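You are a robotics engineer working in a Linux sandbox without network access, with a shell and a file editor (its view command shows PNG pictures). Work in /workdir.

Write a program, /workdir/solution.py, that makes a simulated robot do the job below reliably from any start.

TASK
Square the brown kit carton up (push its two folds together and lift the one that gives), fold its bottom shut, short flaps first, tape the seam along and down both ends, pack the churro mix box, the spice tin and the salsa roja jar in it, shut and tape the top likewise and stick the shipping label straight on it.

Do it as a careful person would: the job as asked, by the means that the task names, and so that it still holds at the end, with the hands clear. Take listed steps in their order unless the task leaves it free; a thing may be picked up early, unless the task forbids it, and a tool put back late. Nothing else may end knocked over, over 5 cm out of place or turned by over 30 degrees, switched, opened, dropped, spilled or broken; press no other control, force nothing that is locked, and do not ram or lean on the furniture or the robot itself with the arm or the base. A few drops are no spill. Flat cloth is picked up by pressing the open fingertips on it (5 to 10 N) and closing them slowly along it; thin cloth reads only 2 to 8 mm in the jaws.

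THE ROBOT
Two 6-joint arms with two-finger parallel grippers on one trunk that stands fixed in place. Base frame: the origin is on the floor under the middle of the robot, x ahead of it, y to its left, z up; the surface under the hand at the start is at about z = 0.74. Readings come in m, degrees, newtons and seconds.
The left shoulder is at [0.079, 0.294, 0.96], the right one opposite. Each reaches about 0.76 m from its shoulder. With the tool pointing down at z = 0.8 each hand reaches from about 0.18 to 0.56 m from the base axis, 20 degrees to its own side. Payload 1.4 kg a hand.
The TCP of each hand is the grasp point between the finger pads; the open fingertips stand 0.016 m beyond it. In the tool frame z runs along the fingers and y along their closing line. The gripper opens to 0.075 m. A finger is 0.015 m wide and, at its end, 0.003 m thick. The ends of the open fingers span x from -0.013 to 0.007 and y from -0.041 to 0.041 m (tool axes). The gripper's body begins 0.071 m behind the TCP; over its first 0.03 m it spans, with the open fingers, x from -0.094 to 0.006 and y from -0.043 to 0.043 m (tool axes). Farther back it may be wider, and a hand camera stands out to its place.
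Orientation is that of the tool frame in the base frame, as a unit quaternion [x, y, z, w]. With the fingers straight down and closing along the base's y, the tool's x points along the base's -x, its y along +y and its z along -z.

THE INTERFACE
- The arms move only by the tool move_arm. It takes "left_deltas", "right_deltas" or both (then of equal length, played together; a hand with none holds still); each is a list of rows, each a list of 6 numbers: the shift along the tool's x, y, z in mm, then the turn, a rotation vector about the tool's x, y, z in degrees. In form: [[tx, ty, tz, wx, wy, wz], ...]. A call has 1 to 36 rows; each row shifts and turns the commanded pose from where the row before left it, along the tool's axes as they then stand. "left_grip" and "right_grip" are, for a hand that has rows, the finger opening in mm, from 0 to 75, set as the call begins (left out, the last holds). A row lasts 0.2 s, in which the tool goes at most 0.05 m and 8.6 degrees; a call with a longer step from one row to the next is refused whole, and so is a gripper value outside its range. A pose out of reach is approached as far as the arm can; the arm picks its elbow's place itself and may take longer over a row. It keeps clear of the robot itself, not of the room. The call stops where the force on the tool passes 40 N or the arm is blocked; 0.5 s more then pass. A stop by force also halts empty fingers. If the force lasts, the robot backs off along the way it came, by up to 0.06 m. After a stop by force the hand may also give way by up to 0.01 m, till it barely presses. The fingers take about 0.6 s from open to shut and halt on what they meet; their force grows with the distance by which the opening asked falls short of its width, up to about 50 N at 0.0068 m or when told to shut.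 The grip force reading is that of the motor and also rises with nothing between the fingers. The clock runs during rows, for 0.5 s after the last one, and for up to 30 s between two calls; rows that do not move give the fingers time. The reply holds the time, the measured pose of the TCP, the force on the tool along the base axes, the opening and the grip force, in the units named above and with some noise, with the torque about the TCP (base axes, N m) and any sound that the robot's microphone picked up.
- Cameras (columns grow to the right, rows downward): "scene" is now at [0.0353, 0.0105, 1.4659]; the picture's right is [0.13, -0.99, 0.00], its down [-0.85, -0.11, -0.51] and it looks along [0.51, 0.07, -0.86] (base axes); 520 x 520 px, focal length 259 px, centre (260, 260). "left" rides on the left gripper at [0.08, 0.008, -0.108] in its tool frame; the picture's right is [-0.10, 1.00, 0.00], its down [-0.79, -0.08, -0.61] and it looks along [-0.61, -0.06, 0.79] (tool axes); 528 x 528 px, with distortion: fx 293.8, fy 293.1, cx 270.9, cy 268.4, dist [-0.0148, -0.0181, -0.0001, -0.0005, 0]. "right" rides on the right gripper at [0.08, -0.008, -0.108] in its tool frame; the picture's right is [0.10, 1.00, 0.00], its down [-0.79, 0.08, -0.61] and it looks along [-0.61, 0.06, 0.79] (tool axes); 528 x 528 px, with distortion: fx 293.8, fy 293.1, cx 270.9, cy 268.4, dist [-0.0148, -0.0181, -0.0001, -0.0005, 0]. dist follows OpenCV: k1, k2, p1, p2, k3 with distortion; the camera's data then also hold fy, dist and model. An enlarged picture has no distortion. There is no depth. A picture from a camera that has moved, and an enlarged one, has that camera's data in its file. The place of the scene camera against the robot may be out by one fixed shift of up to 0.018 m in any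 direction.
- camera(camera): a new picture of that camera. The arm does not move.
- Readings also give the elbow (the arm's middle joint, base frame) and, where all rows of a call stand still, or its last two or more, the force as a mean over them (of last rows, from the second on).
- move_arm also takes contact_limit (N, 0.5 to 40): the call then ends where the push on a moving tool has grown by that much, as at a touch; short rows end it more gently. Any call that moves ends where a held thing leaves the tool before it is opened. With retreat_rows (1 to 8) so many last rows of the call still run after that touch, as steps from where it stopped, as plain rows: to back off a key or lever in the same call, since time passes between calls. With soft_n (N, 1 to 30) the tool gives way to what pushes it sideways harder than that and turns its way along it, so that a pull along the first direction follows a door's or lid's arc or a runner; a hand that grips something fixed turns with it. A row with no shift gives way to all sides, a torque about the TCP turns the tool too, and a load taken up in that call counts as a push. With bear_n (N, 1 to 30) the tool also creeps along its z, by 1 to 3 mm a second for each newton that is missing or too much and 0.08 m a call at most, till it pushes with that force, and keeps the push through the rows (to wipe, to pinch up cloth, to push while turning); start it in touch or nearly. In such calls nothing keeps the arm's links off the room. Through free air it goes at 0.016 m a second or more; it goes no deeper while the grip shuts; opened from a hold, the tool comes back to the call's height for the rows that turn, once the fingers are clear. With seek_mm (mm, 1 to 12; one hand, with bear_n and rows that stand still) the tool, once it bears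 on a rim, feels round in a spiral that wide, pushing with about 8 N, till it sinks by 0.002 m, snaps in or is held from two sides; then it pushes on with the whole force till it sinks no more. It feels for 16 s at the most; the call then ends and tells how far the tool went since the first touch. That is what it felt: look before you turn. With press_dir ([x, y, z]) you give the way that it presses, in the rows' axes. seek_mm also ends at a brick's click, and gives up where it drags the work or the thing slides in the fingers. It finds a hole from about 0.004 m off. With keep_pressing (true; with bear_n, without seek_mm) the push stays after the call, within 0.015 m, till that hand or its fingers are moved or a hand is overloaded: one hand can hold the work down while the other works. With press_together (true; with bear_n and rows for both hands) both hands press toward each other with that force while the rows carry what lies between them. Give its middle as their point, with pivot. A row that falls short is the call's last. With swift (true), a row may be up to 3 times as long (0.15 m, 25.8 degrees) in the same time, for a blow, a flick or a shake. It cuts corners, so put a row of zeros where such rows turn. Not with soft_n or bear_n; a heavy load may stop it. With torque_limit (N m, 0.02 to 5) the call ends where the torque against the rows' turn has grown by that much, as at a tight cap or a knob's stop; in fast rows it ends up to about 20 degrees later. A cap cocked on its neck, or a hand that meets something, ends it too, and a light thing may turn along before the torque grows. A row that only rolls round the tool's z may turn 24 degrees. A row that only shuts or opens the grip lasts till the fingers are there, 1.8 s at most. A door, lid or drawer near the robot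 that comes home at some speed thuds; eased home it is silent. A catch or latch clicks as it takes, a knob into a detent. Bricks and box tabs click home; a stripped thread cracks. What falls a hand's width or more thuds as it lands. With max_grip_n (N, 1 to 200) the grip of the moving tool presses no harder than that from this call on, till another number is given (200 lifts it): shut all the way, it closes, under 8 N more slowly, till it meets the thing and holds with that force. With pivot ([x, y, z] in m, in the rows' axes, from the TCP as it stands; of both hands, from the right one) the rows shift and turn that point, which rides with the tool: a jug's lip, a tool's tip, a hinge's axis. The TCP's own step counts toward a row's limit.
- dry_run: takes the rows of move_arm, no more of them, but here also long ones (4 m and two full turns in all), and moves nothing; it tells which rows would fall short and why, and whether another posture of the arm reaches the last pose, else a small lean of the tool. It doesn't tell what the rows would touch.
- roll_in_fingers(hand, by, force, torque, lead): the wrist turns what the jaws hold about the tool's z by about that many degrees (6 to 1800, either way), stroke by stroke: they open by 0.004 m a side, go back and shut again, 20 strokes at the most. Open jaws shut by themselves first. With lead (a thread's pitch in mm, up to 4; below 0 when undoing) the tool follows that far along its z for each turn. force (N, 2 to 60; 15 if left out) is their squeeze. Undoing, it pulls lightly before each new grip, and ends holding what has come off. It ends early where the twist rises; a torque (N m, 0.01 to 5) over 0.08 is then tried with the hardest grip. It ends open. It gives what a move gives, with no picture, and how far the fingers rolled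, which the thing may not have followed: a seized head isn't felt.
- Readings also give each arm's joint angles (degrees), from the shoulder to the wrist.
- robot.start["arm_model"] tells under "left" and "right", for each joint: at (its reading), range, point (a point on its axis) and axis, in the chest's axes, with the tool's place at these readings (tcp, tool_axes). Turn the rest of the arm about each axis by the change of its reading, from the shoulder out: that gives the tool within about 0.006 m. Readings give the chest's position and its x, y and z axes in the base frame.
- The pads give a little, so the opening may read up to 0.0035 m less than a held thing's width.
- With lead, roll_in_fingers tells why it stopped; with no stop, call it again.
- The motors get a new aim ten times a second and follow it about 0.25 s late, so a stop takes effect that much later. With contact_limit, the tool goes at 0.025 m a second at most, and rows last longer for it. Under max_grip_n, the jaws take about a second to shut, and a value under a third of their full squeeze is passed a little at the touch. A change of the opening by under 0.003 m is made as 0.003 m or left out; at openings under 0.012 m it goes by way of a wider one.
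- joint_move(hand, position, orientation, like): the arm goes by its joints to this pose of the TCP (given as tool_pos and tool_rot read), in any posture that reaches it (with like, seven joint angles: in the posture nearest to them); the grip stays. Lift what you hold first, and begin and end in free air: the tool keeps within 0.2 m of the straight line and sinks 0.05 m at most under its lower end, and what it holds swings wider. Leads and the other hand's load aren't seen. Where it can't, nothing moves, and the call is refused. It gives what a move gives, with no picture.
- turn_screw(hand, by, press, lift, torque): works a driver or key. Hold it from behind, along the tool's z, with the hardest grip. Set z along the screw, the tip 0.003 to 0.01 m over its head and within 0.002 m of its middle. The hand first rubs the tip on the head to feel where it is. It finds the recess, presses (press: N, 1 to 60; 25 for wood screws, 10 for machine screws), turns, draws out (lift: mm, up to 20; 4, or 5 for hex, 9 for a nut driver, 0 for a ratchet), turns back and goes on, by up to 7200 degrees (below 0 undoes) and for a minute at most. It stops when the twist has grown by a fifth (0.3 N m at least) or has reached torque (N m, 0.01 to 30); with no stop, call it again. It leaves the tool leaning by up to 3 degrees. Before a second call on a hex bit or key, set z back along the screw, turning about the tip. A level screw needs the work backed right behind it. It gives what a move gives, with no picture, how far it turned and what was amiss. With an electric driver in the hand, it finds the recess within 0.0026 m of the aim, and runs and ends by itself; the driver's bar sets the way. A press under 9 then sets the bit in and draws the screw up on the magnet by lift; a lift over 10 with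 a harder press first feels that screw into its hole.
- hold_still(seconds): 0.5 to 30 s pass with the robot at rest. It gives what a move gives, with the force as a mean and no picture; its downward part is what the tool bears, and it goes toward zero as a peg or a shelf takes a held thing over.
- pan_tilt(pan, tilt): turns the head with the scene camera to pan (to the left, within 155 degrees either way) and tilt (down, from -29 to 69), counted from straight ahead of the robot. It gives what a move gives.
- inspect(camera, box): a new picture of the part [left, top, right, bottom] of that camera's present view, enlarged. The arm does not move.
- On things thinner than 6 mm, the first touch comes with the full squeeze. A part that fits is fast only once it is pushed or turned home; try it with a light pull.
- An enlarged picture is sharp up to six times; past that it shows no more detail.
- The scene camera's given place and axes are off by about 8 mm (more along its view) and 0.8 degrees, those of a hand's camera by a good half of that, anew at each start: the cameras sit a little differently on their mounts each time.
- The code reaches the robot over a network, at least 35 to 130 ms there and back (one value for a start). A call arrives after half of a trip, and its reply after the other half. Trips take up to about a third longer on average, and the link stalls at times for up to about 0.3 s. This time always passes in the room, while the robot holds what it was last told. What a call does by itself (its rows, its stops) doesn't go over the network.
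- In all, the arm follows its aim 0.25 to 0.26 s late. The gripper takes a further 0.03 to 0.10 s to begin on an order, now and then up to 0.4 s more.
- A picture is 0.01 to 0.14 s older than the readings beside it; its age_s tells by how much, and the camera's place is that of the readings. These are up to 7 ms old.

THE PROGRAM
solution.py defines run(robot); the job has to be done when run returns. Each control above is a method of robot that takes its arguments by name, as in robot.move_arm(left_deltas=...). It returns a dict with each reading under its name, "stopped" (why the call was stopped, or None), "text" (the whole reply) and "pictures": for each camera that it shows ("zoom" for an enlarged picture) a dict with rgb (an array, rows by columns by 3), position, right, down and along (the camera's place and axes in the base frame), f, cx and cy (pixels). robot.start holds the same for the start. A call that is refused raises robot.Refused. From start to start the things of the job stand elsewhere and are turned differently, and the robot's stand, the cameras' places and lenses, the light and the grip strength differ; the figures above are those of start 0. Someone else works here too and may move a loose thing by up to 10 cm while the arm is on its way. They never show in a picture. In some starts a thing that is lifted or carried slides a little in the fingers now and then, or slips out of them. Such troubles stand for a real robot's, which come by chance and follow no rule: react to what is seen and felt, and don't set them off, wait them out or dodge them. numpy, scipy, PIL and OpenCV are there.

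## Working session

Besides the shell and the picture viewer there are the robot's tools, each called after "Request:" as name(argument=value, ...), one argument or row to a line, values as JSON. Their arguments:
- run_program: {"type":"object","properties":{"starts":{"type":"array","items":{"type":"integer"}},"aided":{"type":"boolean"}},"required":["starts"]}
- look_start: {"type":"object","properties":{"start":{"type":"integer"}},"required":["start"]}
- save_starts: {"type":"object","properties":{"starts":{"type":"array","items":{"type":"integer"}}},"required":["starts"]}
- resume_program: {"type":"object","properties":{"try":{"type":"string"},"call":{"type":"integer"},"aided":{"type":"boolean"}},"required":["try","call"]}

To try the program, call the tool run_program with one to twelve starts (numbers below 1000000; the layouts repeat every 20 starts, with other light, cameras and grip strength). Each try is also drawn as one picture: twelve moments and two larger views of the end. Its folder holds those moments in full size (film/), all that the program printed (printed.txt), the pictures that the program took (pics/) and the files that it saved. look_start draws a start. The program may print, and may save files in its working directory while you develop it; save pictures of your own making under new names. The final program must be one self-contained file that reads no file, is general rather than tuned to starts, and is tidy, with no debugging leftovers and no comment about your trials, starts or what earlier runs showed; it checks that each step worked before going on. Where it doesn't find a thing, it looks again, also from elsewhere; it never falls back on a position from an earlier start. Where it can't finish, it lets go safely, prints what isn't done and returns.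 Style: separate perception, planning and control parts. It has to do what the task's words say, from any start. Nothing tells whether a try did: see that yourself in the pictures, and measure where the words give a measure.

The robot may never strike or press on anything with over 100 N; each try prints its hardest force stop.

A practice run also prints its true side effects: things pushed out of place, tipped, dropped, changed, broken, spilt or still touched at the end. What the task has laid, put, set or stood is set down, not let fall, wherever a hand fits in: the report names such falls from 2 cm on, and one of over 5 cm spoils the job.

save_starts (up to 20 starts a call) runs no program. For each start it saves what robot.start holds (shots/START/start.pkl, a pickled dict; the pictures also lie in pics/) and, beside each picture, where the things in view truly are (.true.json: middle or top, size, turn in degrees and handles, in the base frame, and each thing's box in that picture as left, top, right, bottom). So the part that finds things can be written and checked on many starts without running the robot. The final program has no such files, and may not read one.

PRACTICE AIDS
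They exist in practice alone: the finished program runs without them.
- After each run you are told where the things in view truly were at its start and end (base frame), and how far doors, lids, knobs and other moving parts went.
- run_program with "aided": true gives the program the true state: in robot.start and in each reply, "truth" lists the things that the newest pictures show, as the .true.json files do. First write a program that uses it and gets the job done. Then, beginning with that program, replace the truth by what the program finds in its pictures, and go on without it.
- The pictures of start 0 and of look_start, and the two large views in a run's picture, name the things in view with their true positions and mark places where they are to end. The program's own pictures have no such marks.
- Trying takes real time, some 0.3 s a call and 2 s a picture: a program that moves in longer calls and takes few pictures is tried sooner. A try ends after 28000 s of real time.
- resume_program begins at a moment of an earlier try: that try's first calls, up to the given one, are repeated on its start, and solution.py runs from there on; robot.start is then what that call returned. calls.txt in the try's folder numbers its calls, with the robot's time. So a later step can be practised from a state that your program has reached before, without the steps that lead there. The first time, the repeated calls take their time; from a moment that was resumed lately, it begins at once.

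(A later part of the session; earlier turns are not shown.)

```bash
cd /workdir; ls; wc -l src/*; cat src/54_carton.py
```

```text
build.sh
dd
dev
dry.py
lg
lib
m.png
m2.png
mk.sh
mont.py
pics
runs
shots
solution.py
src
start0
t0.py
tr
tt
   119 src/00_geometry.py
   134 src/10_arm.py
   122 src/20_things.py
   303 src/30_vision.py
   129 src/35_find.py
   114 src/40_calibration.py
   173 src/50_room.py
   128 src/52_handling.py
   450 src/54_carton.py
   125 src/56_packing.py
    85 src/58_places.py
   289 src/60_rig.py
   223 src/70_bench.py
   105 src/75_roller.py
   620 src/80_job.py
    16 src/90_run.py
  3135 total


# ======================================================================================
# Planning: strokes on the carton
# ======================================================================================

SKID = .006  # so far open, the right hand's lower finger rides on the table and the upper one meets the fold
FOLD_TIPS = {LEFT: fingertip(0, -1), RIGHT: fingertip(SKID, 1)}
SQUEEZE, CARTON_WEIGHT = 10., .9


def poses_of(aims):
    return np.array([aim.T for aim in aims])


def fold_aim(carton, hand, style, along, up, force=(0, 0), lean=51):
    """A fingertip at a place in the carton's cross-section."""
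    tilt, skew = style
    R = rot(Z, skew) @ rot(X, tilt) @ frame(SIDE[hand] * sin(lean) * X - cos(lean) * Z, -Y)
    return Aim(carton.ground @ placed(R, FOLD_TIPS[hand], np.array([along, 0, up])),
               carton.ground[:3, :3] @ [force[0], 0, force[1]], FOLD_TIPS[hand])


def raising(carton, styles, corner, push, slack=0.):
    """Both hands on the two folds at this corner angle, pushed toward each other."""
    fold = np.array([LENGTH / 2, BOARD]) + (BREADTH + slack) * np.array([cos(corner), sin(corner)])
    force = push * unit(fold + [LENGTH / 2, 0])
    lean = np.interp(corner, [50, 100], [51, 62])
    return {LEFT: fold_aim(carton, LEFT, styles[LEFT], -LENGTH / 2 - slack, .002, (force[0], -3), lean),
            RIGHT: fold_aim(carton, RIGHT, styles[RIGHT], *fold, -force)}


def skidding(carton, styles, off, up, push=0., press=0.):
    """Both hands beside the folds of the flat carton."""
    return {LEFT: fold_aim(carton, LEFT, styles[LEFT], -LENGTH / 2 - off, .002 + up, (push, -press)),
            RIGHT: fold_aim(carton, RIGHT, styles[RIGHT], LENGTH / 2 + BREADTH + off, .007 + up, (-push, -press))}


def squaring_strokes(carton, styles):
    steps = [skidding(carton, styles, .02, up) for up in (.04, 0)] + [raising(carton, styles, c, 0) for c in (30, 70, 100, 135)]
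    return {hand: poses_of([step[hand] for step in steps]) for hand in HANDS}


def plan_squaring(places, table, solids):
    """For each place of the flat carton: each hand's tilt and skew for squaring it there, and a score."""
    styles = {LEFT: [(tilt, skew) for tilt in (0, 10, 20) for skew in (-15, 0, 15)], RIGHT: [(0, skew) for skew in (-25, -12, 0)]}
    origin = Carton((0, 0, 0), corner=FLAT)
    strokes = {hand: np.array([squaring_strokes(origin, dict.fromkeys(HANDS, style))[hand] for style in styles[hand]])
               for hand in HANDS}
    dislikes = {hand: np.abs(np.array(styles[hand]) - [10 * (hand == LEFT), 0]).sum(1) / 100 for hand in HANDS}
    outline = edge_points(origin.faces())
    for place in places:
        T = planar(*place, 0)
        if min(apply(T, [[-.14, 0, 0], [.29, 0, 0]])[:, 0]) < table[0] + .04 or clearance(apply(T, outline), .008, solids[1:]) < 0:
            yield None, -9
        else:
            scores = {hand: graded(merit(hand, T @ strokes[hand], hand_balls(0), solids, .005), dislikes[hand]) for hand in HANDS}
            yield {hand: styles[hand][scores[hand].argmax()] for hand in HANDS}, sum(s.max() for s in scores.values())


def attitudes(directions, rolls=range(0, 360, 30)):
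    return np.array([frame(z, Z + .01 * Y) @ rot(Z, roll) for z in directions for roll in rolls])


def cone(axis, angles):
    """Directions at these angles from an axis."""
    axes = frame(axis, np.array([.3, .5, .8]))
    return [axes @ (sin(a) * heading(b) + cos(a) * Z) for a in angles for b in np.arange(0, 360, min(360, 15 / (sin(a) + .01)))]


def touching(hand, strokes, boards, solids, width=0., spare=0.):
    """The merit of strokes (n, steps, 4, 4) in which only the tips may touch each step's boards, or come within the spare distance."""
    balls = hand_balls(width)
    merits = merit(hand, strokes, balls, solids, .012)
    away = np.linalg.norm(balls[:, None, :3] - [fingertip(width, finger) for finger in (-1, 1)], axis=-1).min(1)
    body = np.c_[balls[:, :3], balls[:, 3] + np.minimum(.08 * away - .002, .004)][away > .012]
    for k, step in enumerate(boards):
        keep = merits > 0
        middles, radii = arm_balls(hand, inverse(hand, strokes[keep, k])[0], body)
        merits[keep] = np.minimum(merits[keep], (clearance(middles, radii, step) + .005 - spare) / (.008 + spare))
    return merits


def at_tips(axes, points, tip=fingertip()):
    """Tool poses (n, steps, 4, 4) with axes (n, steps or 1, 3, 3) that have the tip at the points (steps, 3)."""
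    axes = np.broadcast_to(axes, (len(axes), len(points), 3, 3))
    poses = np.broadcast_to(np.eye(4), axes.shape[:2] + (4, 4)).copy()
    poses[..., :3, :3], poses[..., :3, 3] = axes, points - axes @ tip
    return poses


def approached(strokes, shifts, steps=(0,)):
    """Strokes (n, steps, 4, 4) followed by the poses from which they are begun or to which they are left."""
    extra = strokes[:, steps].copy()
    extra[..., :3, 3] += shifts
    return np.concatenate([strokes, extra], 1)


def graded(merits, dislikes):
    return np.where(merits > 0, merits - dislikes, -9)


def pick(strokes, merits, dislikes):
    scores = graded(merits, dislikes)
    return strokes[scores.argmax()], scores.max()


def strained(hand, poses, forces):
    """The joint angles that are commanded for the fingertips to exert the forces, and the share of each that they then exert."""
    q = inverse(hand, poses)[0]
    yielding, share = straining(hand, q, fingertip(), forces)
    return q + yielding, share


STRAINED_SLACK = .012  # the robot keeps the commanded postures apart as well, but they need less room


def pick_pair(strokes, scores, balls, enough=.03, forces=None):
    """The best stroke of each hand among those in which the two arms keep apart, step by step."""
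    best, bodies = {}, {}
    for hand in HANDS:
        usable = np.flatnonzero(scores[hand] > -9)
        if not len(usable):
            return None, -9
        poses = strokes[hand][usable]
        q = np.stack([inverse(hand, poses)[0]] + ([strained(hand, poses, forces[hand][usable])[0]] if forces else []), 1)
        middles, radii = arm_balls(hand, q, balls[hand])
        intrusion = (radii - SIDE[hand] * middles[..., 1]).max(-1).mean((1, 2))
        chosen = np.union1d(*(np.argsort(weight * intrusion - scores[hand][usable])[:12] for weight in (0, 25)))
        best[hand], bodies[hand] = usable[chosen], (middles[chosen], radii)
    slack = STRAINED_SLACK * np.arange(1 + bool(forces))
    room = np.array([(apart((middles, bodies[LEFT][1]), bodies[RIGHT]).min(-1) + slack).min(-1) for middles in bodies[LEFT][0]])
    joint = graded(np.minimum(1.5 * room / enough - .5, 1), 1 - (scores[LEFT][best[LEFT], None] + scores[RIGHT][best[RIGHT]]) / 2)
    chosen = np.unravel_index(joint.argmax(), joint.shape)
    return {hand: strokes[hand][best[hand][k]] for hand, k in zip(HANDS, chosen)}, joint.max()


PAD_SLANTS = [(0, 0)] + [(r * cos(a), r * sin(a)) for r in (7, 14) for a in range(0, 360, 45)]  # up to here the rubber meets a board
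BARE_SLANTS = [(r * cos(a), r * sin(a)) for r in (28, 42, 55) for a in range(0, 360, 45)]


def slanted(normal, slants, rolls=range(0, 360, 30)):
    """Tool axes that lean from a board's inward normal by these angles toward the tool's x and y, and how far they lean."""
    leans = np.array([turn([y, -x, 0]) for x, y in slants])
    return (attitudes([normal], rolls)[:, None] @ leans).reshape(-1, 3, 3), np.tile(np.linalg.norm(slants, axis=1), len(rolls))


def sliding_way(flat, goal, solids):
    """The places through which the flat carton comes to the goal, on a bow where that takes it round something."""
    outline = edge_points(flat.but(place=(0, 0, 0)).faces())
    shares = np.linspace(0, 1, 9)[:, None]

    def way(bow):
        return flat.place + shares * (goal - flat.place) + 4 * shares * (1 - shares) * bow

    def score(bow):
        room = clearance(np.array([apply(planar(*place, 0), outline) for place in way(bow)[1:-1]]), 0, solids[1:])
        return np.minimum(room, .02).sum() - np.abs(bow) @ [.1, .1, .0003]

    return way(max(np.array(list(itertools.product((0, -.02, -.04), (0, -.03), (0, 6)))), key=score))[::2]


def plan_sliding(start, goal, table, solids):
    """Fingertips pressed on the flat carton along its way, and their opening: both hands steer it, or else the right one draws it."""
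    path = np.array([planar(*place, TABLE) for place in sliding_way(start, goal.place, solids)])

    def presses(hand, alongs, slants, width):
        axes, leans = slanted(-Z, slants)
        spots = np.array([(x, y, .009 + .02 * max(x, 0)) for x in alongs for y in (0, -.035, -.075)])
        strokes = np.concatenate([path @ at_tips(axes[:, None], spot[None]) for spot in spots])
        merits = merit(hand, approached(strokes, .03 * Z), hand_balls(width), solids, .012) * (strokes[..., 0, 3].min(1) > table[0] + .03)
        return strokes, graded(merits, np.tile(leans / 50, len(spots)) + np.repeat(3 * np.abs(spots - [alongs[0], 0, 0]).sum(1), len(axes)))

    if abs(goal.place[2] - start.place[2]) > 5:
        strokes, scores = {}, {}
        for hand, alongs in ((LEFT, (-.06, -.085, -.02)), (RIGHT, (.17, .22))):
            strokes[hand], scores[hand] = presses(hand, alongs, PAD_SLANTS, 0)
        poses, score = pick_pair(strokes, scores, dict.fromkeys(HANDS, hand_balls(0)))
        if score > -9:
            return (poses, 0), score
    strokes, scores = presses(RIGHT, (.075, .03, .12), [(0, 0), (8, 0), (15, 0), (-12, 0)], OPEN)
    return ({RIGHT: strokes[scores.argmax()]}, OPEN), scores.max()


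def turning_path(start, goal, angle, lift):
    """Poses of the carton as it is lifted, rolled about its length and set down."""
    corners = apply(inv(start.T), start.faces().reshape(-1, 3))
    path = [start.T]
    for t in np.linspace(0, 1, 2 + max(1, abs(angle) // 22)):
        place = start.place + (goal.place - start.place) * t
        middle = start.T[:3, 3] + (goal.T[:3, 3] - start.T[:3, 3]) * t
        R = rot(Z, place[2] - start.place[2]) @ start.T[:3, :3] @ rot(X, angle * t)
        path.append(pose([*middle[:2], TABLE + lift - (corners @ R[2]).min()], R))
    return np.array(path + [pose(goal.T[:3, 3], path[-1][:3, :3])])


LEADING_GAP = .07  # of the fingers round a flap


def plan_flap_grip(carton, end, wall, path, bends, solids):
    """A hand that holds a flap, bent out by these angles along the carton's path: its poses, then those to come from and to leave to."""
    side = rot(Y, 180 - 90 * WALLS.index(wall))
    crease = side @ ([0, end * LONG_HINGE, (BREADTH + BOARD) / 2] if wall in LONG else [0, end * SHORT_HINGE, (LENGTH + BOARD) / 2])
    flaps = path @ np.array([pose(crease, side @ rot(X, end * bend)) for bend in bends])
    styles = np.array(list(itertools.product((0, -.022, .022, -.04, .04), (.042, .053, .064), range(-60, 61, 10), (-1, 1))))
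    grips = np.array([pose([along, end * out, 0], rot(Z, lean) @ frame(-end * Y, sign * X)) for along, out, lean, sign in styles])
    balls = hand_balls(LEADING_GAP)
    flap = solid(np.eye(4), [LENGTH if wall in LONG else BREADTH, 2 * FLAP, 0])
    fitting = clearance(np.array([apply(grip, balls[:, :3]) for grip in grips]), balls[:, 3], [flap]) > .007
    styles, grips = styles[fitting], grips[fitting]
    strokes = approached(flaps @ grips[:, None], .06 * end * np.array([path[0, :3, 1], flaps[-1, :3, 1]]), (0, -1))
    others = sheets(np.delete(carton.faces(), 4 + 2 * WALLS.index(wall) + (end > 0), 0))
    boards = [[(T @ inv(carton.T) @ board, half) for board, half in others] for T in (*path, path[0], path[-1])]
    plans = []
    for hand in HANDS:
        merits = np.minimum(*(touching(hand, strokes[:, steps], [boards[k] for k in steps], solids, width, .01)
                              for steps, width in (([0, -3, -2, -1], LEADING_GAP), (range(1, len(path) - 1), BOARD))))
        crossing = np.maximum(-SIDE[hand] * apply_all(strokes[:, 0], -.2 * Z)[:, 1], 0)
        poses, score = pick(strokes, merits, np.abs(styles - [0, .042, 0, 0]) @ [6, 8, .003, 0] + 4 * crossing + .3 * (wall in SHORT))
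        plans.append(((hand, poses), score))
    return max(plans, key=lambda plan: plan[1])


def plan_leading(start, goal, solids):
    """Sliding the carton by one of the flaps that stand out."""
    path = turning_path(start, goal, 0, .002)
    if start.stance == LYING:
        flaps = itertools.product([-1] * (not start.base) + [1] * bool(start.long.max() < 20), ("back", *SHORT))
    else:
        flaps = [(1, wall) for wall, angle in zip(LONG, start.long) if angle < 20]
    return max((plan_flap_grip(start, *flap, path, np.zeros(len(path)), solids) for flap in flaps),
               key=lambda plan: plan[1], default=(None, -9))


STANDING = np.array([(0, 18, 0), (20, 3, .004), (40, 0, .016), (60, 4, .018), (78, 7, .012), (78, 7, 0), (90, -4, 0)])  # roll, flap's bend, lift


def plan_standing(lying, goal, solids):
    """Rolling the carton up by the upper flap of its near end; its far lower edge is set down first."""
    corners = apply(inv(lying.T), lying.faces().reshape(-1, 3))
    edge = np.array([0, corners[:, 1].max(), -FLANK])
    upright = pose(goal.T[:3, 3], goal.ground[:3, :3] @ rot(X, -90))
    path = []
    for roll, _, lift in STANDING:
        t = min(roll / STANDING[-2, 0], 1)
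        R = rot(Z, t * (goal.place[2] - lying.place[2])) @ lying.T[:3, :3] @ rot(X, -roll)
        path.append(placed(R, edge, apply(lying.T, edge) * (1 - t) + apply(upright, edge) * t + lift * Z))
    return plan_flap_grip(lying, -1, "back", np.array(path), STANDING[:, 1], solids)


TURNING_GAPS = .07, .055, .04  # of the left fingers


def plan_turning(start, goal, angle, solids):
    """For a carton with a shut end: the left hand's two fingertips turn it, the right hand's one is its pivot."""
    path = turning_path(start, goal, angle, .015 if angle else .003)
    ends = {hand: apply_all(path, -SIDE[hand] * END * X) for hand in HANDS}
    boards = [[solid(T, [2 * END, .25, 2 * FLANK])] for T in path]
    styles = np.array(list(itertools.product([-14, -7, 0, 6, 12] + [-45, -30, 28, 40] * (not angle), range(0, 360, 15))))
    grips = np.array([rot(X, roll) @ frame(X, Z) @ rot(Y, skew) for skew, roll in styles])
    left = at_tips(path[:, :3, :3] @ grips[:, None], ends[LEFT])
    outward = .025 * path[[0, -1], :3, 0]
    picks = [(*pick(left, touching(LEFT, approached(left, -outward, (0, -1)), boards, solids, width),
                    np.abs(styles[:, 0]) / 70 + 15 * (TURNING_GAPS[0] - width)), width) for width in TURNING_GAPS]
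    left, left_score, width = max(picks, key=lambda found: found[1])
    yaws = np.array([rot(Z, azimuth(T[:3, 0])) for T in path])
    axes, leans = slanted(-X, PAD_SLANTS + BARE_SLANTS)
    right = at_tips(yaws @ axes[:, None], ends[RIGHT])
    right, right_score = pick(right, touching(RIGHT, approached(right, outward, (0, -1)), boards, solids), leans / 100)
    return ({LEFT: left, RIGHT: right}, path[:, :3, 0], width), min(left_score, right_score)


def on_flap(carton, wall, angle, radius, along=0.):
    """A point on the outside of an upper flap that is folded in by the angle, and the way to push it."""
    out = {"left": -X, "right": X, "front": Y, "back": -Y}[wall]
    hinge = out * LENGTH / 2 + (SHORT_HINGE - LONG_HINGE) * Z if wall in SHORT else out * BREADTH / 2
    normal = out * cos(angle) + Z * sin(angle)
    point = hinge + radius * (Z * cos(angle) - out * sin(angle)) + BOARD * normal + along * (Y if wall in SHORT else X)
    return apply(carton.lid, point), -carton.lid[:3, :3] @ normal


def against_flap(carton, wall, steps, axes, along):
    """For shut fingers with axes (n, steps or 1, 3, 3) that just touch a flap at each angle and radius: the strokes, the flap's
    normals, how far the tips stay off it because its edge meets the fingers' side, and the ways in which they push."""
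    points, normals = map(np.array, zip(*(on_flap(carton, wall, angle, radius, along) for angle, radius in steps)))
    radial = np.array([on_flap(carton, wall, angle, radius + 1, along)[0] for angle, radius in steps]) - points
    strokes = at_tips(axes, points)
    out, ahead = (np.einsum("nsij,si->nsj", strokes[..., :3, :3], axis) @ (finger_edges(0) - fingertip()).T for axis in (radial, normals))
    off, more = (np.where(out < reach - np.array(steps)[:, 1:], ahead, 0).max(-1) for reach in (FLAP, FLAP + .01))
    strokes[..., :3, 3] -= off[..., None] * normals
    return strokes, normals, off, unit(.01 * normals - (more - off)[..., None] * radial)


CREASED = 27  # the angle at which a short flap rests after its creasing


def plan_creasing(carton, wall, solids):
    """Bending a flap in between the jaws, which unlike a push cannot set a loose carton askew."""
    plans = []
    for deepest in (54, 50, 45):
        bends = -np.array([0, .33 * deepest, .66 * deepest, deepest, CREASED])
        plan, score = plan_flap_grip(carton, 1, wall, np.array([carton.T] * len(bends)), bends, solids)
        plans.append((plan, score + (deepest - 47) / 10 * (score > -9)))
    return max(plans, key=lambda plan: plan[1])


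def plan_overbending(carton, solids):
    """Each hand bends its creased short flap far past level with its shut fingers, which may lie along it at last."""
    steps = [(0, .058), (30, .058), (58, .056), (85, .052), (108, .052), (128, .055), (152, .058)]
    boards = [sheets(carton.but(short=max(angle, CREASED)).faces()) for angle, _ in steps[:-2]]
    boards += 2 * [sheets(carton.faces()[[0, 2, 5, 9]])]
    styles = np.array(list(itertools.product(range(0, 24, 4), (-20, -10, 0, 10, 20), (-20, -10, 0, 10, 20))))
    strokes, scores, pushes = {}, {}, {}
    for hand in HANDS:
        axes = np.array([carton.lid[:3, :3] @ rot(X, roll) @ rot(Y, -SIDE[hand] * lean) @ frame(-Z, heading(yaw - 90))
                         for lean, yaw, roll in styles])
        strokes[hand], pushes[hand], off, _ = against_flap(carton, hand, steps, axes[:, None], -.025)
        merits = touching(hand, strokes[hand], boards, solids)
        scores[hand] = graded(merits, np.abs(styles - [8, 0, 0]) @ [.01, .005, .008] + 60 * np.maximum(off[:, -1] - .004, 0))
    poses, score = pick_pair(strokes, scores, dict.fromkeys(HANDS, hand_balls(0)), .02)
    return (poses, pushes), score


ALONG_SEAM = {LEFT: -.055, RIGHT: .015}  # where each hand works on the long flaps
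PLOUGHING = [(0, .06), (18, .056), (36, .054), (54, .055), (72, .056), (90, .053)]
GRIPPING_GAP, HOLDING_GAP = .06, .042  # of the left fingers round the near flap, and on both flaps
PINNING, BACKING = 19., 4.5  # the forces that hold the flaps down, and the carton against a push
SPREADING = 10, 11, 13, PINNING
SPRUNG = 50  # the angle to which a shut long flap springs back


def ploughs(carton, hand, axes):
    """Strokes, with the poses to come from, in which the shut fingers' side bears steeply on a long flap's edge; and their pushes."""
    strokes, _, _, pushes = against_flap(carton, "back" if hand == LEFT else "front", PLOUGHING, axes, ALONG_SEAM[hand])
    return approached(strokes, -.025 * pushes[:, :1]), pushes


def plan_long_flaps(carton, solids):
    """The right hand ploughs the far flap down while the left grips the near one, and pins it while the left ploughs the near one
    down, twists on the spot and spreads its fingers over both."""
    R, count = carton.lid[:3, :3], len(PLOUGHING)

    def boards(far, near):
        return sheets(carton.but(short=90, long=np.minimum([far, near], 90)).faces())

    def awkward(pushes):
        return np.abs(np.degrees(np.arcsin(-pushes[:, :3, 2])) - 50).max(1) / 30

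    def weak(hand, poses):
        return 5 * (1 - strained(hand, poses, -PINNING * Z)[1])

    def steady(strokes, *forces):
        return np.broadcast_to(forces, (len(strokes), len(forces), 3))

    pins = attitudes(cone(unit([-.5, .1, -1]), (0, 12, 24)), range(0, 360, 20))
    axes = np.concatenate([R @ np.array([rot(X, roll * share) for share in (1, 1, 1, 1, .8, 0)]) @ pins[:, None] for roll in (0, 15, 30, 42)])
    right, pushes = ploughs(carton, RIGHT, axes)
    usable = awkward(pushes) < .8
    right, pushes = right[usable], pushes[usable]
    merits = touching(RIGHT, right, [boards(angle + 25, 0) for angle, _ in PLOUGHING] + [boards(0, 0)], solids)
    swinging = sheets([carton.but(long=angle).faces()[9] for angle in (30, 45)])
    passing = clearance(*arm_balls(RIGHT, inverse(RIGHT, right[:, count - 1])[0], hand_balls(0)), swinging)
    merits = np.minimum(merits, (passing - .014) / .018)
    scores = {RIGHT: graded(merits, awkward(pushes) + 1 + right[:, count - 1, 2, 2] + weak(RIGHT, right[:, count - 1]))}
    forces = {RIGHT: np.concatenate([10 * pushes, steady(right, 0 * Z, *[R @ [0, -BACKING, -PINNING]] * count, *[-PINNING * Z] * 5)], 1)}

    styles = np.array(list(itertools.product((10, 20, 28, 36, 45), (-10, 0, 10, 20), (-60, -90), (0, 10, 20))))
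    leans = np.array([rot(Y, -lean) @ frame(-Z, -X) for lean in styles[:, 0]])
    holds = np.array([rot(Z, yaw) for yaw in styles[:, 1]]) @ leans

    def twisted(share, least=0):
        return np.array([R @ rot(X, max(roll * share, least)) @ hold @ rot(Z, twist * share) for hold, (_, _, twist, roll) in zip(holds, styles)])[:, None]

    left, pushes = ploughs(carton, LEFT, twisted(1))
    grip, normal = on_flap(carton, "back", 0, .048, ALONG_SEAM[LEFT])
    spot = on_flap(carton, "back", *PLOUGHING[-1], ALONG_SEAM[LEFT])[0][None]
    left = np.concatenate([left, at_tips(twisted(.5, 8), spot), at_tips(twisted(0, 8), spot),
                           *(at_tips(twisted(0, roll), spot, fingertip(HOLDING_GAP, -1)) for roll in (8, 0)),
                           approached(at_tips(R @ leans[:, None], grip[None] + BOARD / 2 * normal, 0 * Z), .055 * Z)], 1)
    merits = touching(LEFT, left, [boards(90, angle + 25) for angle, _ in PLOUGHING], solids)
    scores[LEFT] = graded(merits, awkward(pushes) + np.abs(styles[:, :2] - [20, 0]) @ [.01, .005] + weak(LEFT, left[:, count + 4]))
    forces[LEFT] = np.concatenate([steady(left, *[R @ [0, BACKING, -4]] * (count + 1)), 10 * pushes, steady(left, 0 * Z, *np.outer(SPREADING, -Z))], 1)
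    steps = {LEFT: [-2] * (count + 1) + [*range(count + 5)], RIGHT: [*range(count + 1)] + [count - 1] * (count + 5)}
    poses, score = pick_pair({LEFT: left[:, steps[LEFT]], RIGHT: right[:, steps[RIGHT]]}, scores,
                             {LEFT: hand_balls(HOLDING_GAP), RIGHT: hand_balls(0)}, .02, forces)
    if poses is None:
        return None, score
    strokes = {LEFT: poses[LEFT][count + 1:-4], RIGHT: poses[RIGHT][:count + 1]}
    pushes = {hand: ploughs(carton, hand, strokes[hand][None, :count, :3, :3])[1][0] for hand in HANDS}
    return (poses[LEFT][0], strokes, pushes, poses[LEFT][-4:]), score


def gun_pose(roller, way, elevation):
    """The upright gun with its roller at a point; at elevation 0 the handle leads along the way."""
    u = -(way * cos(elevation) + Z * sin(elevation))
    v = Z * cos(elevation) - way * sin(elevation)
    return placed(np.c_[u, v, np.cross(u, v)], ROLLER, roller)


BEND = np.pi / 2 * ROLLER_RADIUS  # the roller's way round an edge
BRINK, TAIL = END + BEND + .012, END + BEND + .052  # where the tape is pressed on a wall, from above down
FIRST_WALL, LAST_WALLS = 112, (2, 10, 18, 26)  # the gun's elevation on the right wall, and the choices on the left one
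TAPE_WAY = [[(-TAIL, FIRST_WALL), (-BRINK, FIRST_WALL)], [(-END + .016, 100), (-.06, 95), (-.02, 92)],
            [(-.02, 92), (.018, 68), (.055, 40), (END - .022, 6)]]  # places and elevations up to the left wall
CUTTING = [(TAIL + .015, 40, .008), (TAIL + .015, 65, .02), (TAIL + .015, 65, .05)]
TAPING_GRASP = gun_grasp(1, -2)
LAYING, HOLDING = 6.5, np.array([-2.5, 0, -17])  # the forces with which tape is rolled on, and the carton held against that


def on_seam(carton, along, elevation, off=0.):
    """The gun with its roller on the tape's way, counted from the middle toward the left end, and the way to press."""
    past = abs(along) - END
    angle = 90 * np.clip(past / BEND, 0, 1)
    normal = -np.sign(along) * sin(angle) * X + cos(angle) * Z
    touch = np.array([-np.clip(along, -END, END), 0, BOARD - max(past - BEND, 0)])
    roller = apply(carton.lid, touch + (ROLLER_RADIUS + off) * normal)
    return gun_pose(roller, -carton.lid[:3, 0], elevation), -carton.lid[:3, :3] @ normal


def plan_taping(carton, solids):
    """The gun's elevation on the left wall, and the left hand's hold on the top meanwhile."""
    axes = attitudes(cone(-Z, (0, 15, 28, 40, 50)))
    spots = np.array(list(itertools.product((-.08, -.045, 0), (-.05, 0, .04), [BOARD])))
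    holds = np.concatenate([at_tips(axes[:, None], apply(carton.lid, [spot])) for spot in spots])
    merits = touching(LEFT, approached(holds, .03 * Z), [sheets(carton.but(short=90, long=90).faces())], solids)
    holds, spots, merits = holds[merits > 0, 0], spots.repeat(len(axes), 0)[merits > 0], merits[merits > 0]
    force, bare = carton.lid[:3, :3] @ HOLDING, hand_balls(gripped_width(GUN))
    commanded, share = strained(LEFT, holds, force)
    lefts = [arm_balls(LEFT, q, hand_balls(0)) for q in (inverse(LEFT, holds)[0], commanded)]
    dislikes = 1.2 * (1 + holds[:, 2, 2]) + 2 * np.abs(spots[:, 1]) + 3 * (1 - share)
    plans = []
    for last in LAST_WALLS * bool(len(holds)):
        steps = [on_seam(carton, along, last, off) for along, off in ((END + BEND, .02), (BRINK, 0), (TAIL + .012, 0))]
        q, margin = inverse(RIGHT, np.array([gun @ TAPING_GRASP for gun, _ in steps]))
        pressing = q + straining(RIGHT, q, apply(inv(TAPING_GRASP), ROLLER), (LAYING + 1) * steps[-1][1])[0]
        rights = arm_balls(RIGHT, q, np.vstack([bare, thing_balls(GUN, inv(TAPING_GRASP))])), arm_balls(RIGHT, np.vstack([q, pressing]), bare)
        own = min(clearance(*rights[1], PLATFORM).min() / .015, (margin.min() - 2) / 8, 1)
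        if own > 0:
            room = np.min([apart(left, (middle, radii)) for left, (middles, radii) in zip(lefts, rights) for middle in middles], 0)
            hold, score = pick(holds, np.minimum(np.minimum(merits, own), (room - .012) / .022), dislikes)
            plans.append(((last, Aim(hold, force)), score))
    return max(plans, key=lambda plan: plan[1], default=(None, -9))


def tapability(carton, solids):
    """Positive where both arms can shut and tape the carton, even if it turns a little meanwhile."""
    cartons = [carton.but(place=carton.place + [0, 0, yaw]) for yaw in (-3, 3)]
    guns = [on_seam(turned, *step)[0] for turned in cartons for step in (*sum(TAPE_WAY, []), *CUTTING)]
    return min((inverse(RIGHT, guns @ TAPING_GRASP)[1].min() - 4) / 10, plan_taping(cartons[1], solids)[1] + .2,
               plan_long_flaps(carton, solids)[1])
```

```bash
cd /workdir; cat src/58_places.py; cat src/90_run.py
```

```text
# ======================================================================================
# Planning: where on the table each part of the job is done
# ======================================================================================

DRIFT = np.array([-.003, .018, -1])  # of the carton's place as it is squared


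def plan_with(plan, *arguments, solids, gun):
    """A plan that keeps off the gun if it can."""
    result, score = plan(*arguments, solids + gun)
    return result if score > .1 else plan(*arguments, solids)[0]


def standing_sweep(lying, goal, solids, gun):
    hand, poses = plan_with(plan_standing, lying, goal, solids=solids, gun=gun)
    return Swept([(hand, poses, LEADING_GAP)], [lying, goal, lying.but(place=goal.place)])


def laying_sweep(start, lying, solids, gun):
    poses, lengthwise, width = plan_with(plan_turning, start, lying, -90, solids=solids, gun=gun)
    return Swept([(hand, [shifted(T, -SIDE[hand] * off * along) for T, along in zip(poses[hand], lengthwise) for off in (0, .03)],
                   width * (hand == LEFT)) for hand in HANDS], [start, lying])


class Places:
    """The carton's places for each part of the job, and what is swept over before and after the bottom is taped."""

    def __init__(self, flat, table, solids, gun):
        front, self.flat = table[0], flat.place
        self.taping = np.array([max(.445, front + .105), -.14, -88])
        self.labelling = [self.taping, self.taping + [0, -.05, 20], self.taping + [0, -.075, 3], self.taping + [0, .065, 3]]
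        packings = [Carton((x, y, -90), ON_BOTTOM) for y in (-.035, -.06, -.01) for x in {max(x, front + .1) for x in (.4, .37)}]
        self.packing = max(packings, key=lambda carton: 5 * roominess(carton) + carton.place[0] / 100
                           + min(clearance(surface_points(carton.faces()), 0, solids[1:]), .055)).place
        self.folding = [self.taping, self.taping + [-.01, .005, 3], *(np.array([self.packing[0], y, yaw]) for y, yaw in ((-.1, -80), (-.1, -70), (-.16, -75)))]

        def turning_over(place):
            lying = Carton(place, short=90, long=90)
            scores = plan_turning(lying.but(stance=ON_FLAPS), lying, -90, solids)[1], self.upright(lying, solids)[1]
            return min(*scores, .4) - 3 * lying.off(self.taping)

        shifts = [(0, 0, 0), (0, -.015, -5), (0, .015, -1), (0, -.05, -5), (-.03, -.05, -7), (-.03, -.08, -11), (0, -.085, -9)]
        self.turning = max((np.maximum(self.taping + shift, [front + .1, -1, -180]) for shift in shifts), key=turning_over)

        def ranked(places, obstacles, cost):
            plans = [(score - 1.5 * flat.off(place) - .1 * (flat.off(place) > 0) - cost(place), np.array(place), styles, score)
                     for place, (styles, score) in zip(places, plan_squaring(places, table, obstacles))]
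            return sorted(plans, key=lambda plan: -plan[0])

        def unwieldy(place):
            return -np.mean([np.clip(self.upright(Carton(place + DRIFT + shift), solids)[1], -1.5, .5) for shift in (0, [-.012, 0, 4])])

        def cramped(place):
            return 12 * max(.425 - place[0] + .0045 * (place[2] + 95), 0) + 4 * max(place[1] + .08, 0)

        grid = itertools.product(np.arange(.37, .51, .03), np.arange(-.23, .02, .03), (-108, -102, -95, -88))
        best = ranked([flat.place, *grid], solids, cramped)[:16]
        costs = {tuple(plan[1]): unwieldy(plan[1]) for plan in best}
        plans = ranked(list(costs), solids, lambda place: costs[place] + .4) + ranked(list(costs), solids + gun, costs.get)
        rank, self.squaring, styles, self.squaring_score = max(plans, key=lambda plan: plan[0])
        if rank < -3:
            raise Failure("there is no place to square the carton")
        self.early = Swept([(hand, poses, 0) for hand, poses in squaring_strokes(flat.but(place=self.squaring), styles).items()],
                           [flat.but(place=place) for place in sliding_way(flat, self.squaring, solids)])
        lying = Carton(self.squaring + DRIFT)
        self.early += standing_sweep(lying, self.upright(lying, solids)[0], solids, gun) + Swept(cartons=[Carton(self.taping, ON_FLAPS)])
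        self.late = self.turning_over_sweep(solids, [])

    def upright(self, lying, solids):
        """Where best to stand the lying carton on its far end, and the score for that."""
        others = [(self.packing[0], y, yaw) for y, yaw in ((-.1, -80), (-.04, -78), (-.1, -70), (-.16, -75), (-.05, -68))]
        plans = []
        for place in [self.taping if lying.loose else self.packing, *others]:
            goal = Carton(place, ON_FLAPS if lying.loose else ON_BOTTOM)
            plans.append((goal, plan_standing(lying, goal, solids)[1] - .15 * bool(plans)))
            if plans[-1][1] > .55:
                break
        return max(plans, key=lambda plan: plan[1])

    def turning_over_sweep(self, solids, gun):
        lying = Carton(self.turning, short=90, long=90)
        return (laying_sweep(lying.but(stance=ON_FLAPS), lying, solids, gun) + standing_sweep(lying, self.upright(lying, solids)[0], solids, gun)
                + Swept(cartons=[Carton(self.packing, ON_BOTTOM)]))


def run(robot):
    job = Job(robot)
    steps = job.steps()
    try:
        while steps:
            job.attempt(*steps[0][1:])
            steps.pop(0)
    except (Failure, robot.Refused) as failure:
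        print(f"Stopped because {failure}. Not done:", "; ".join(step[0] for step in steps))
    for ending in (job.let_go, job.return_gun, job.let_go):
        try:
            ending()
        except (Failure, robot.Refused) as failure:
            print(f"Could not tidy up: {failure}")
```

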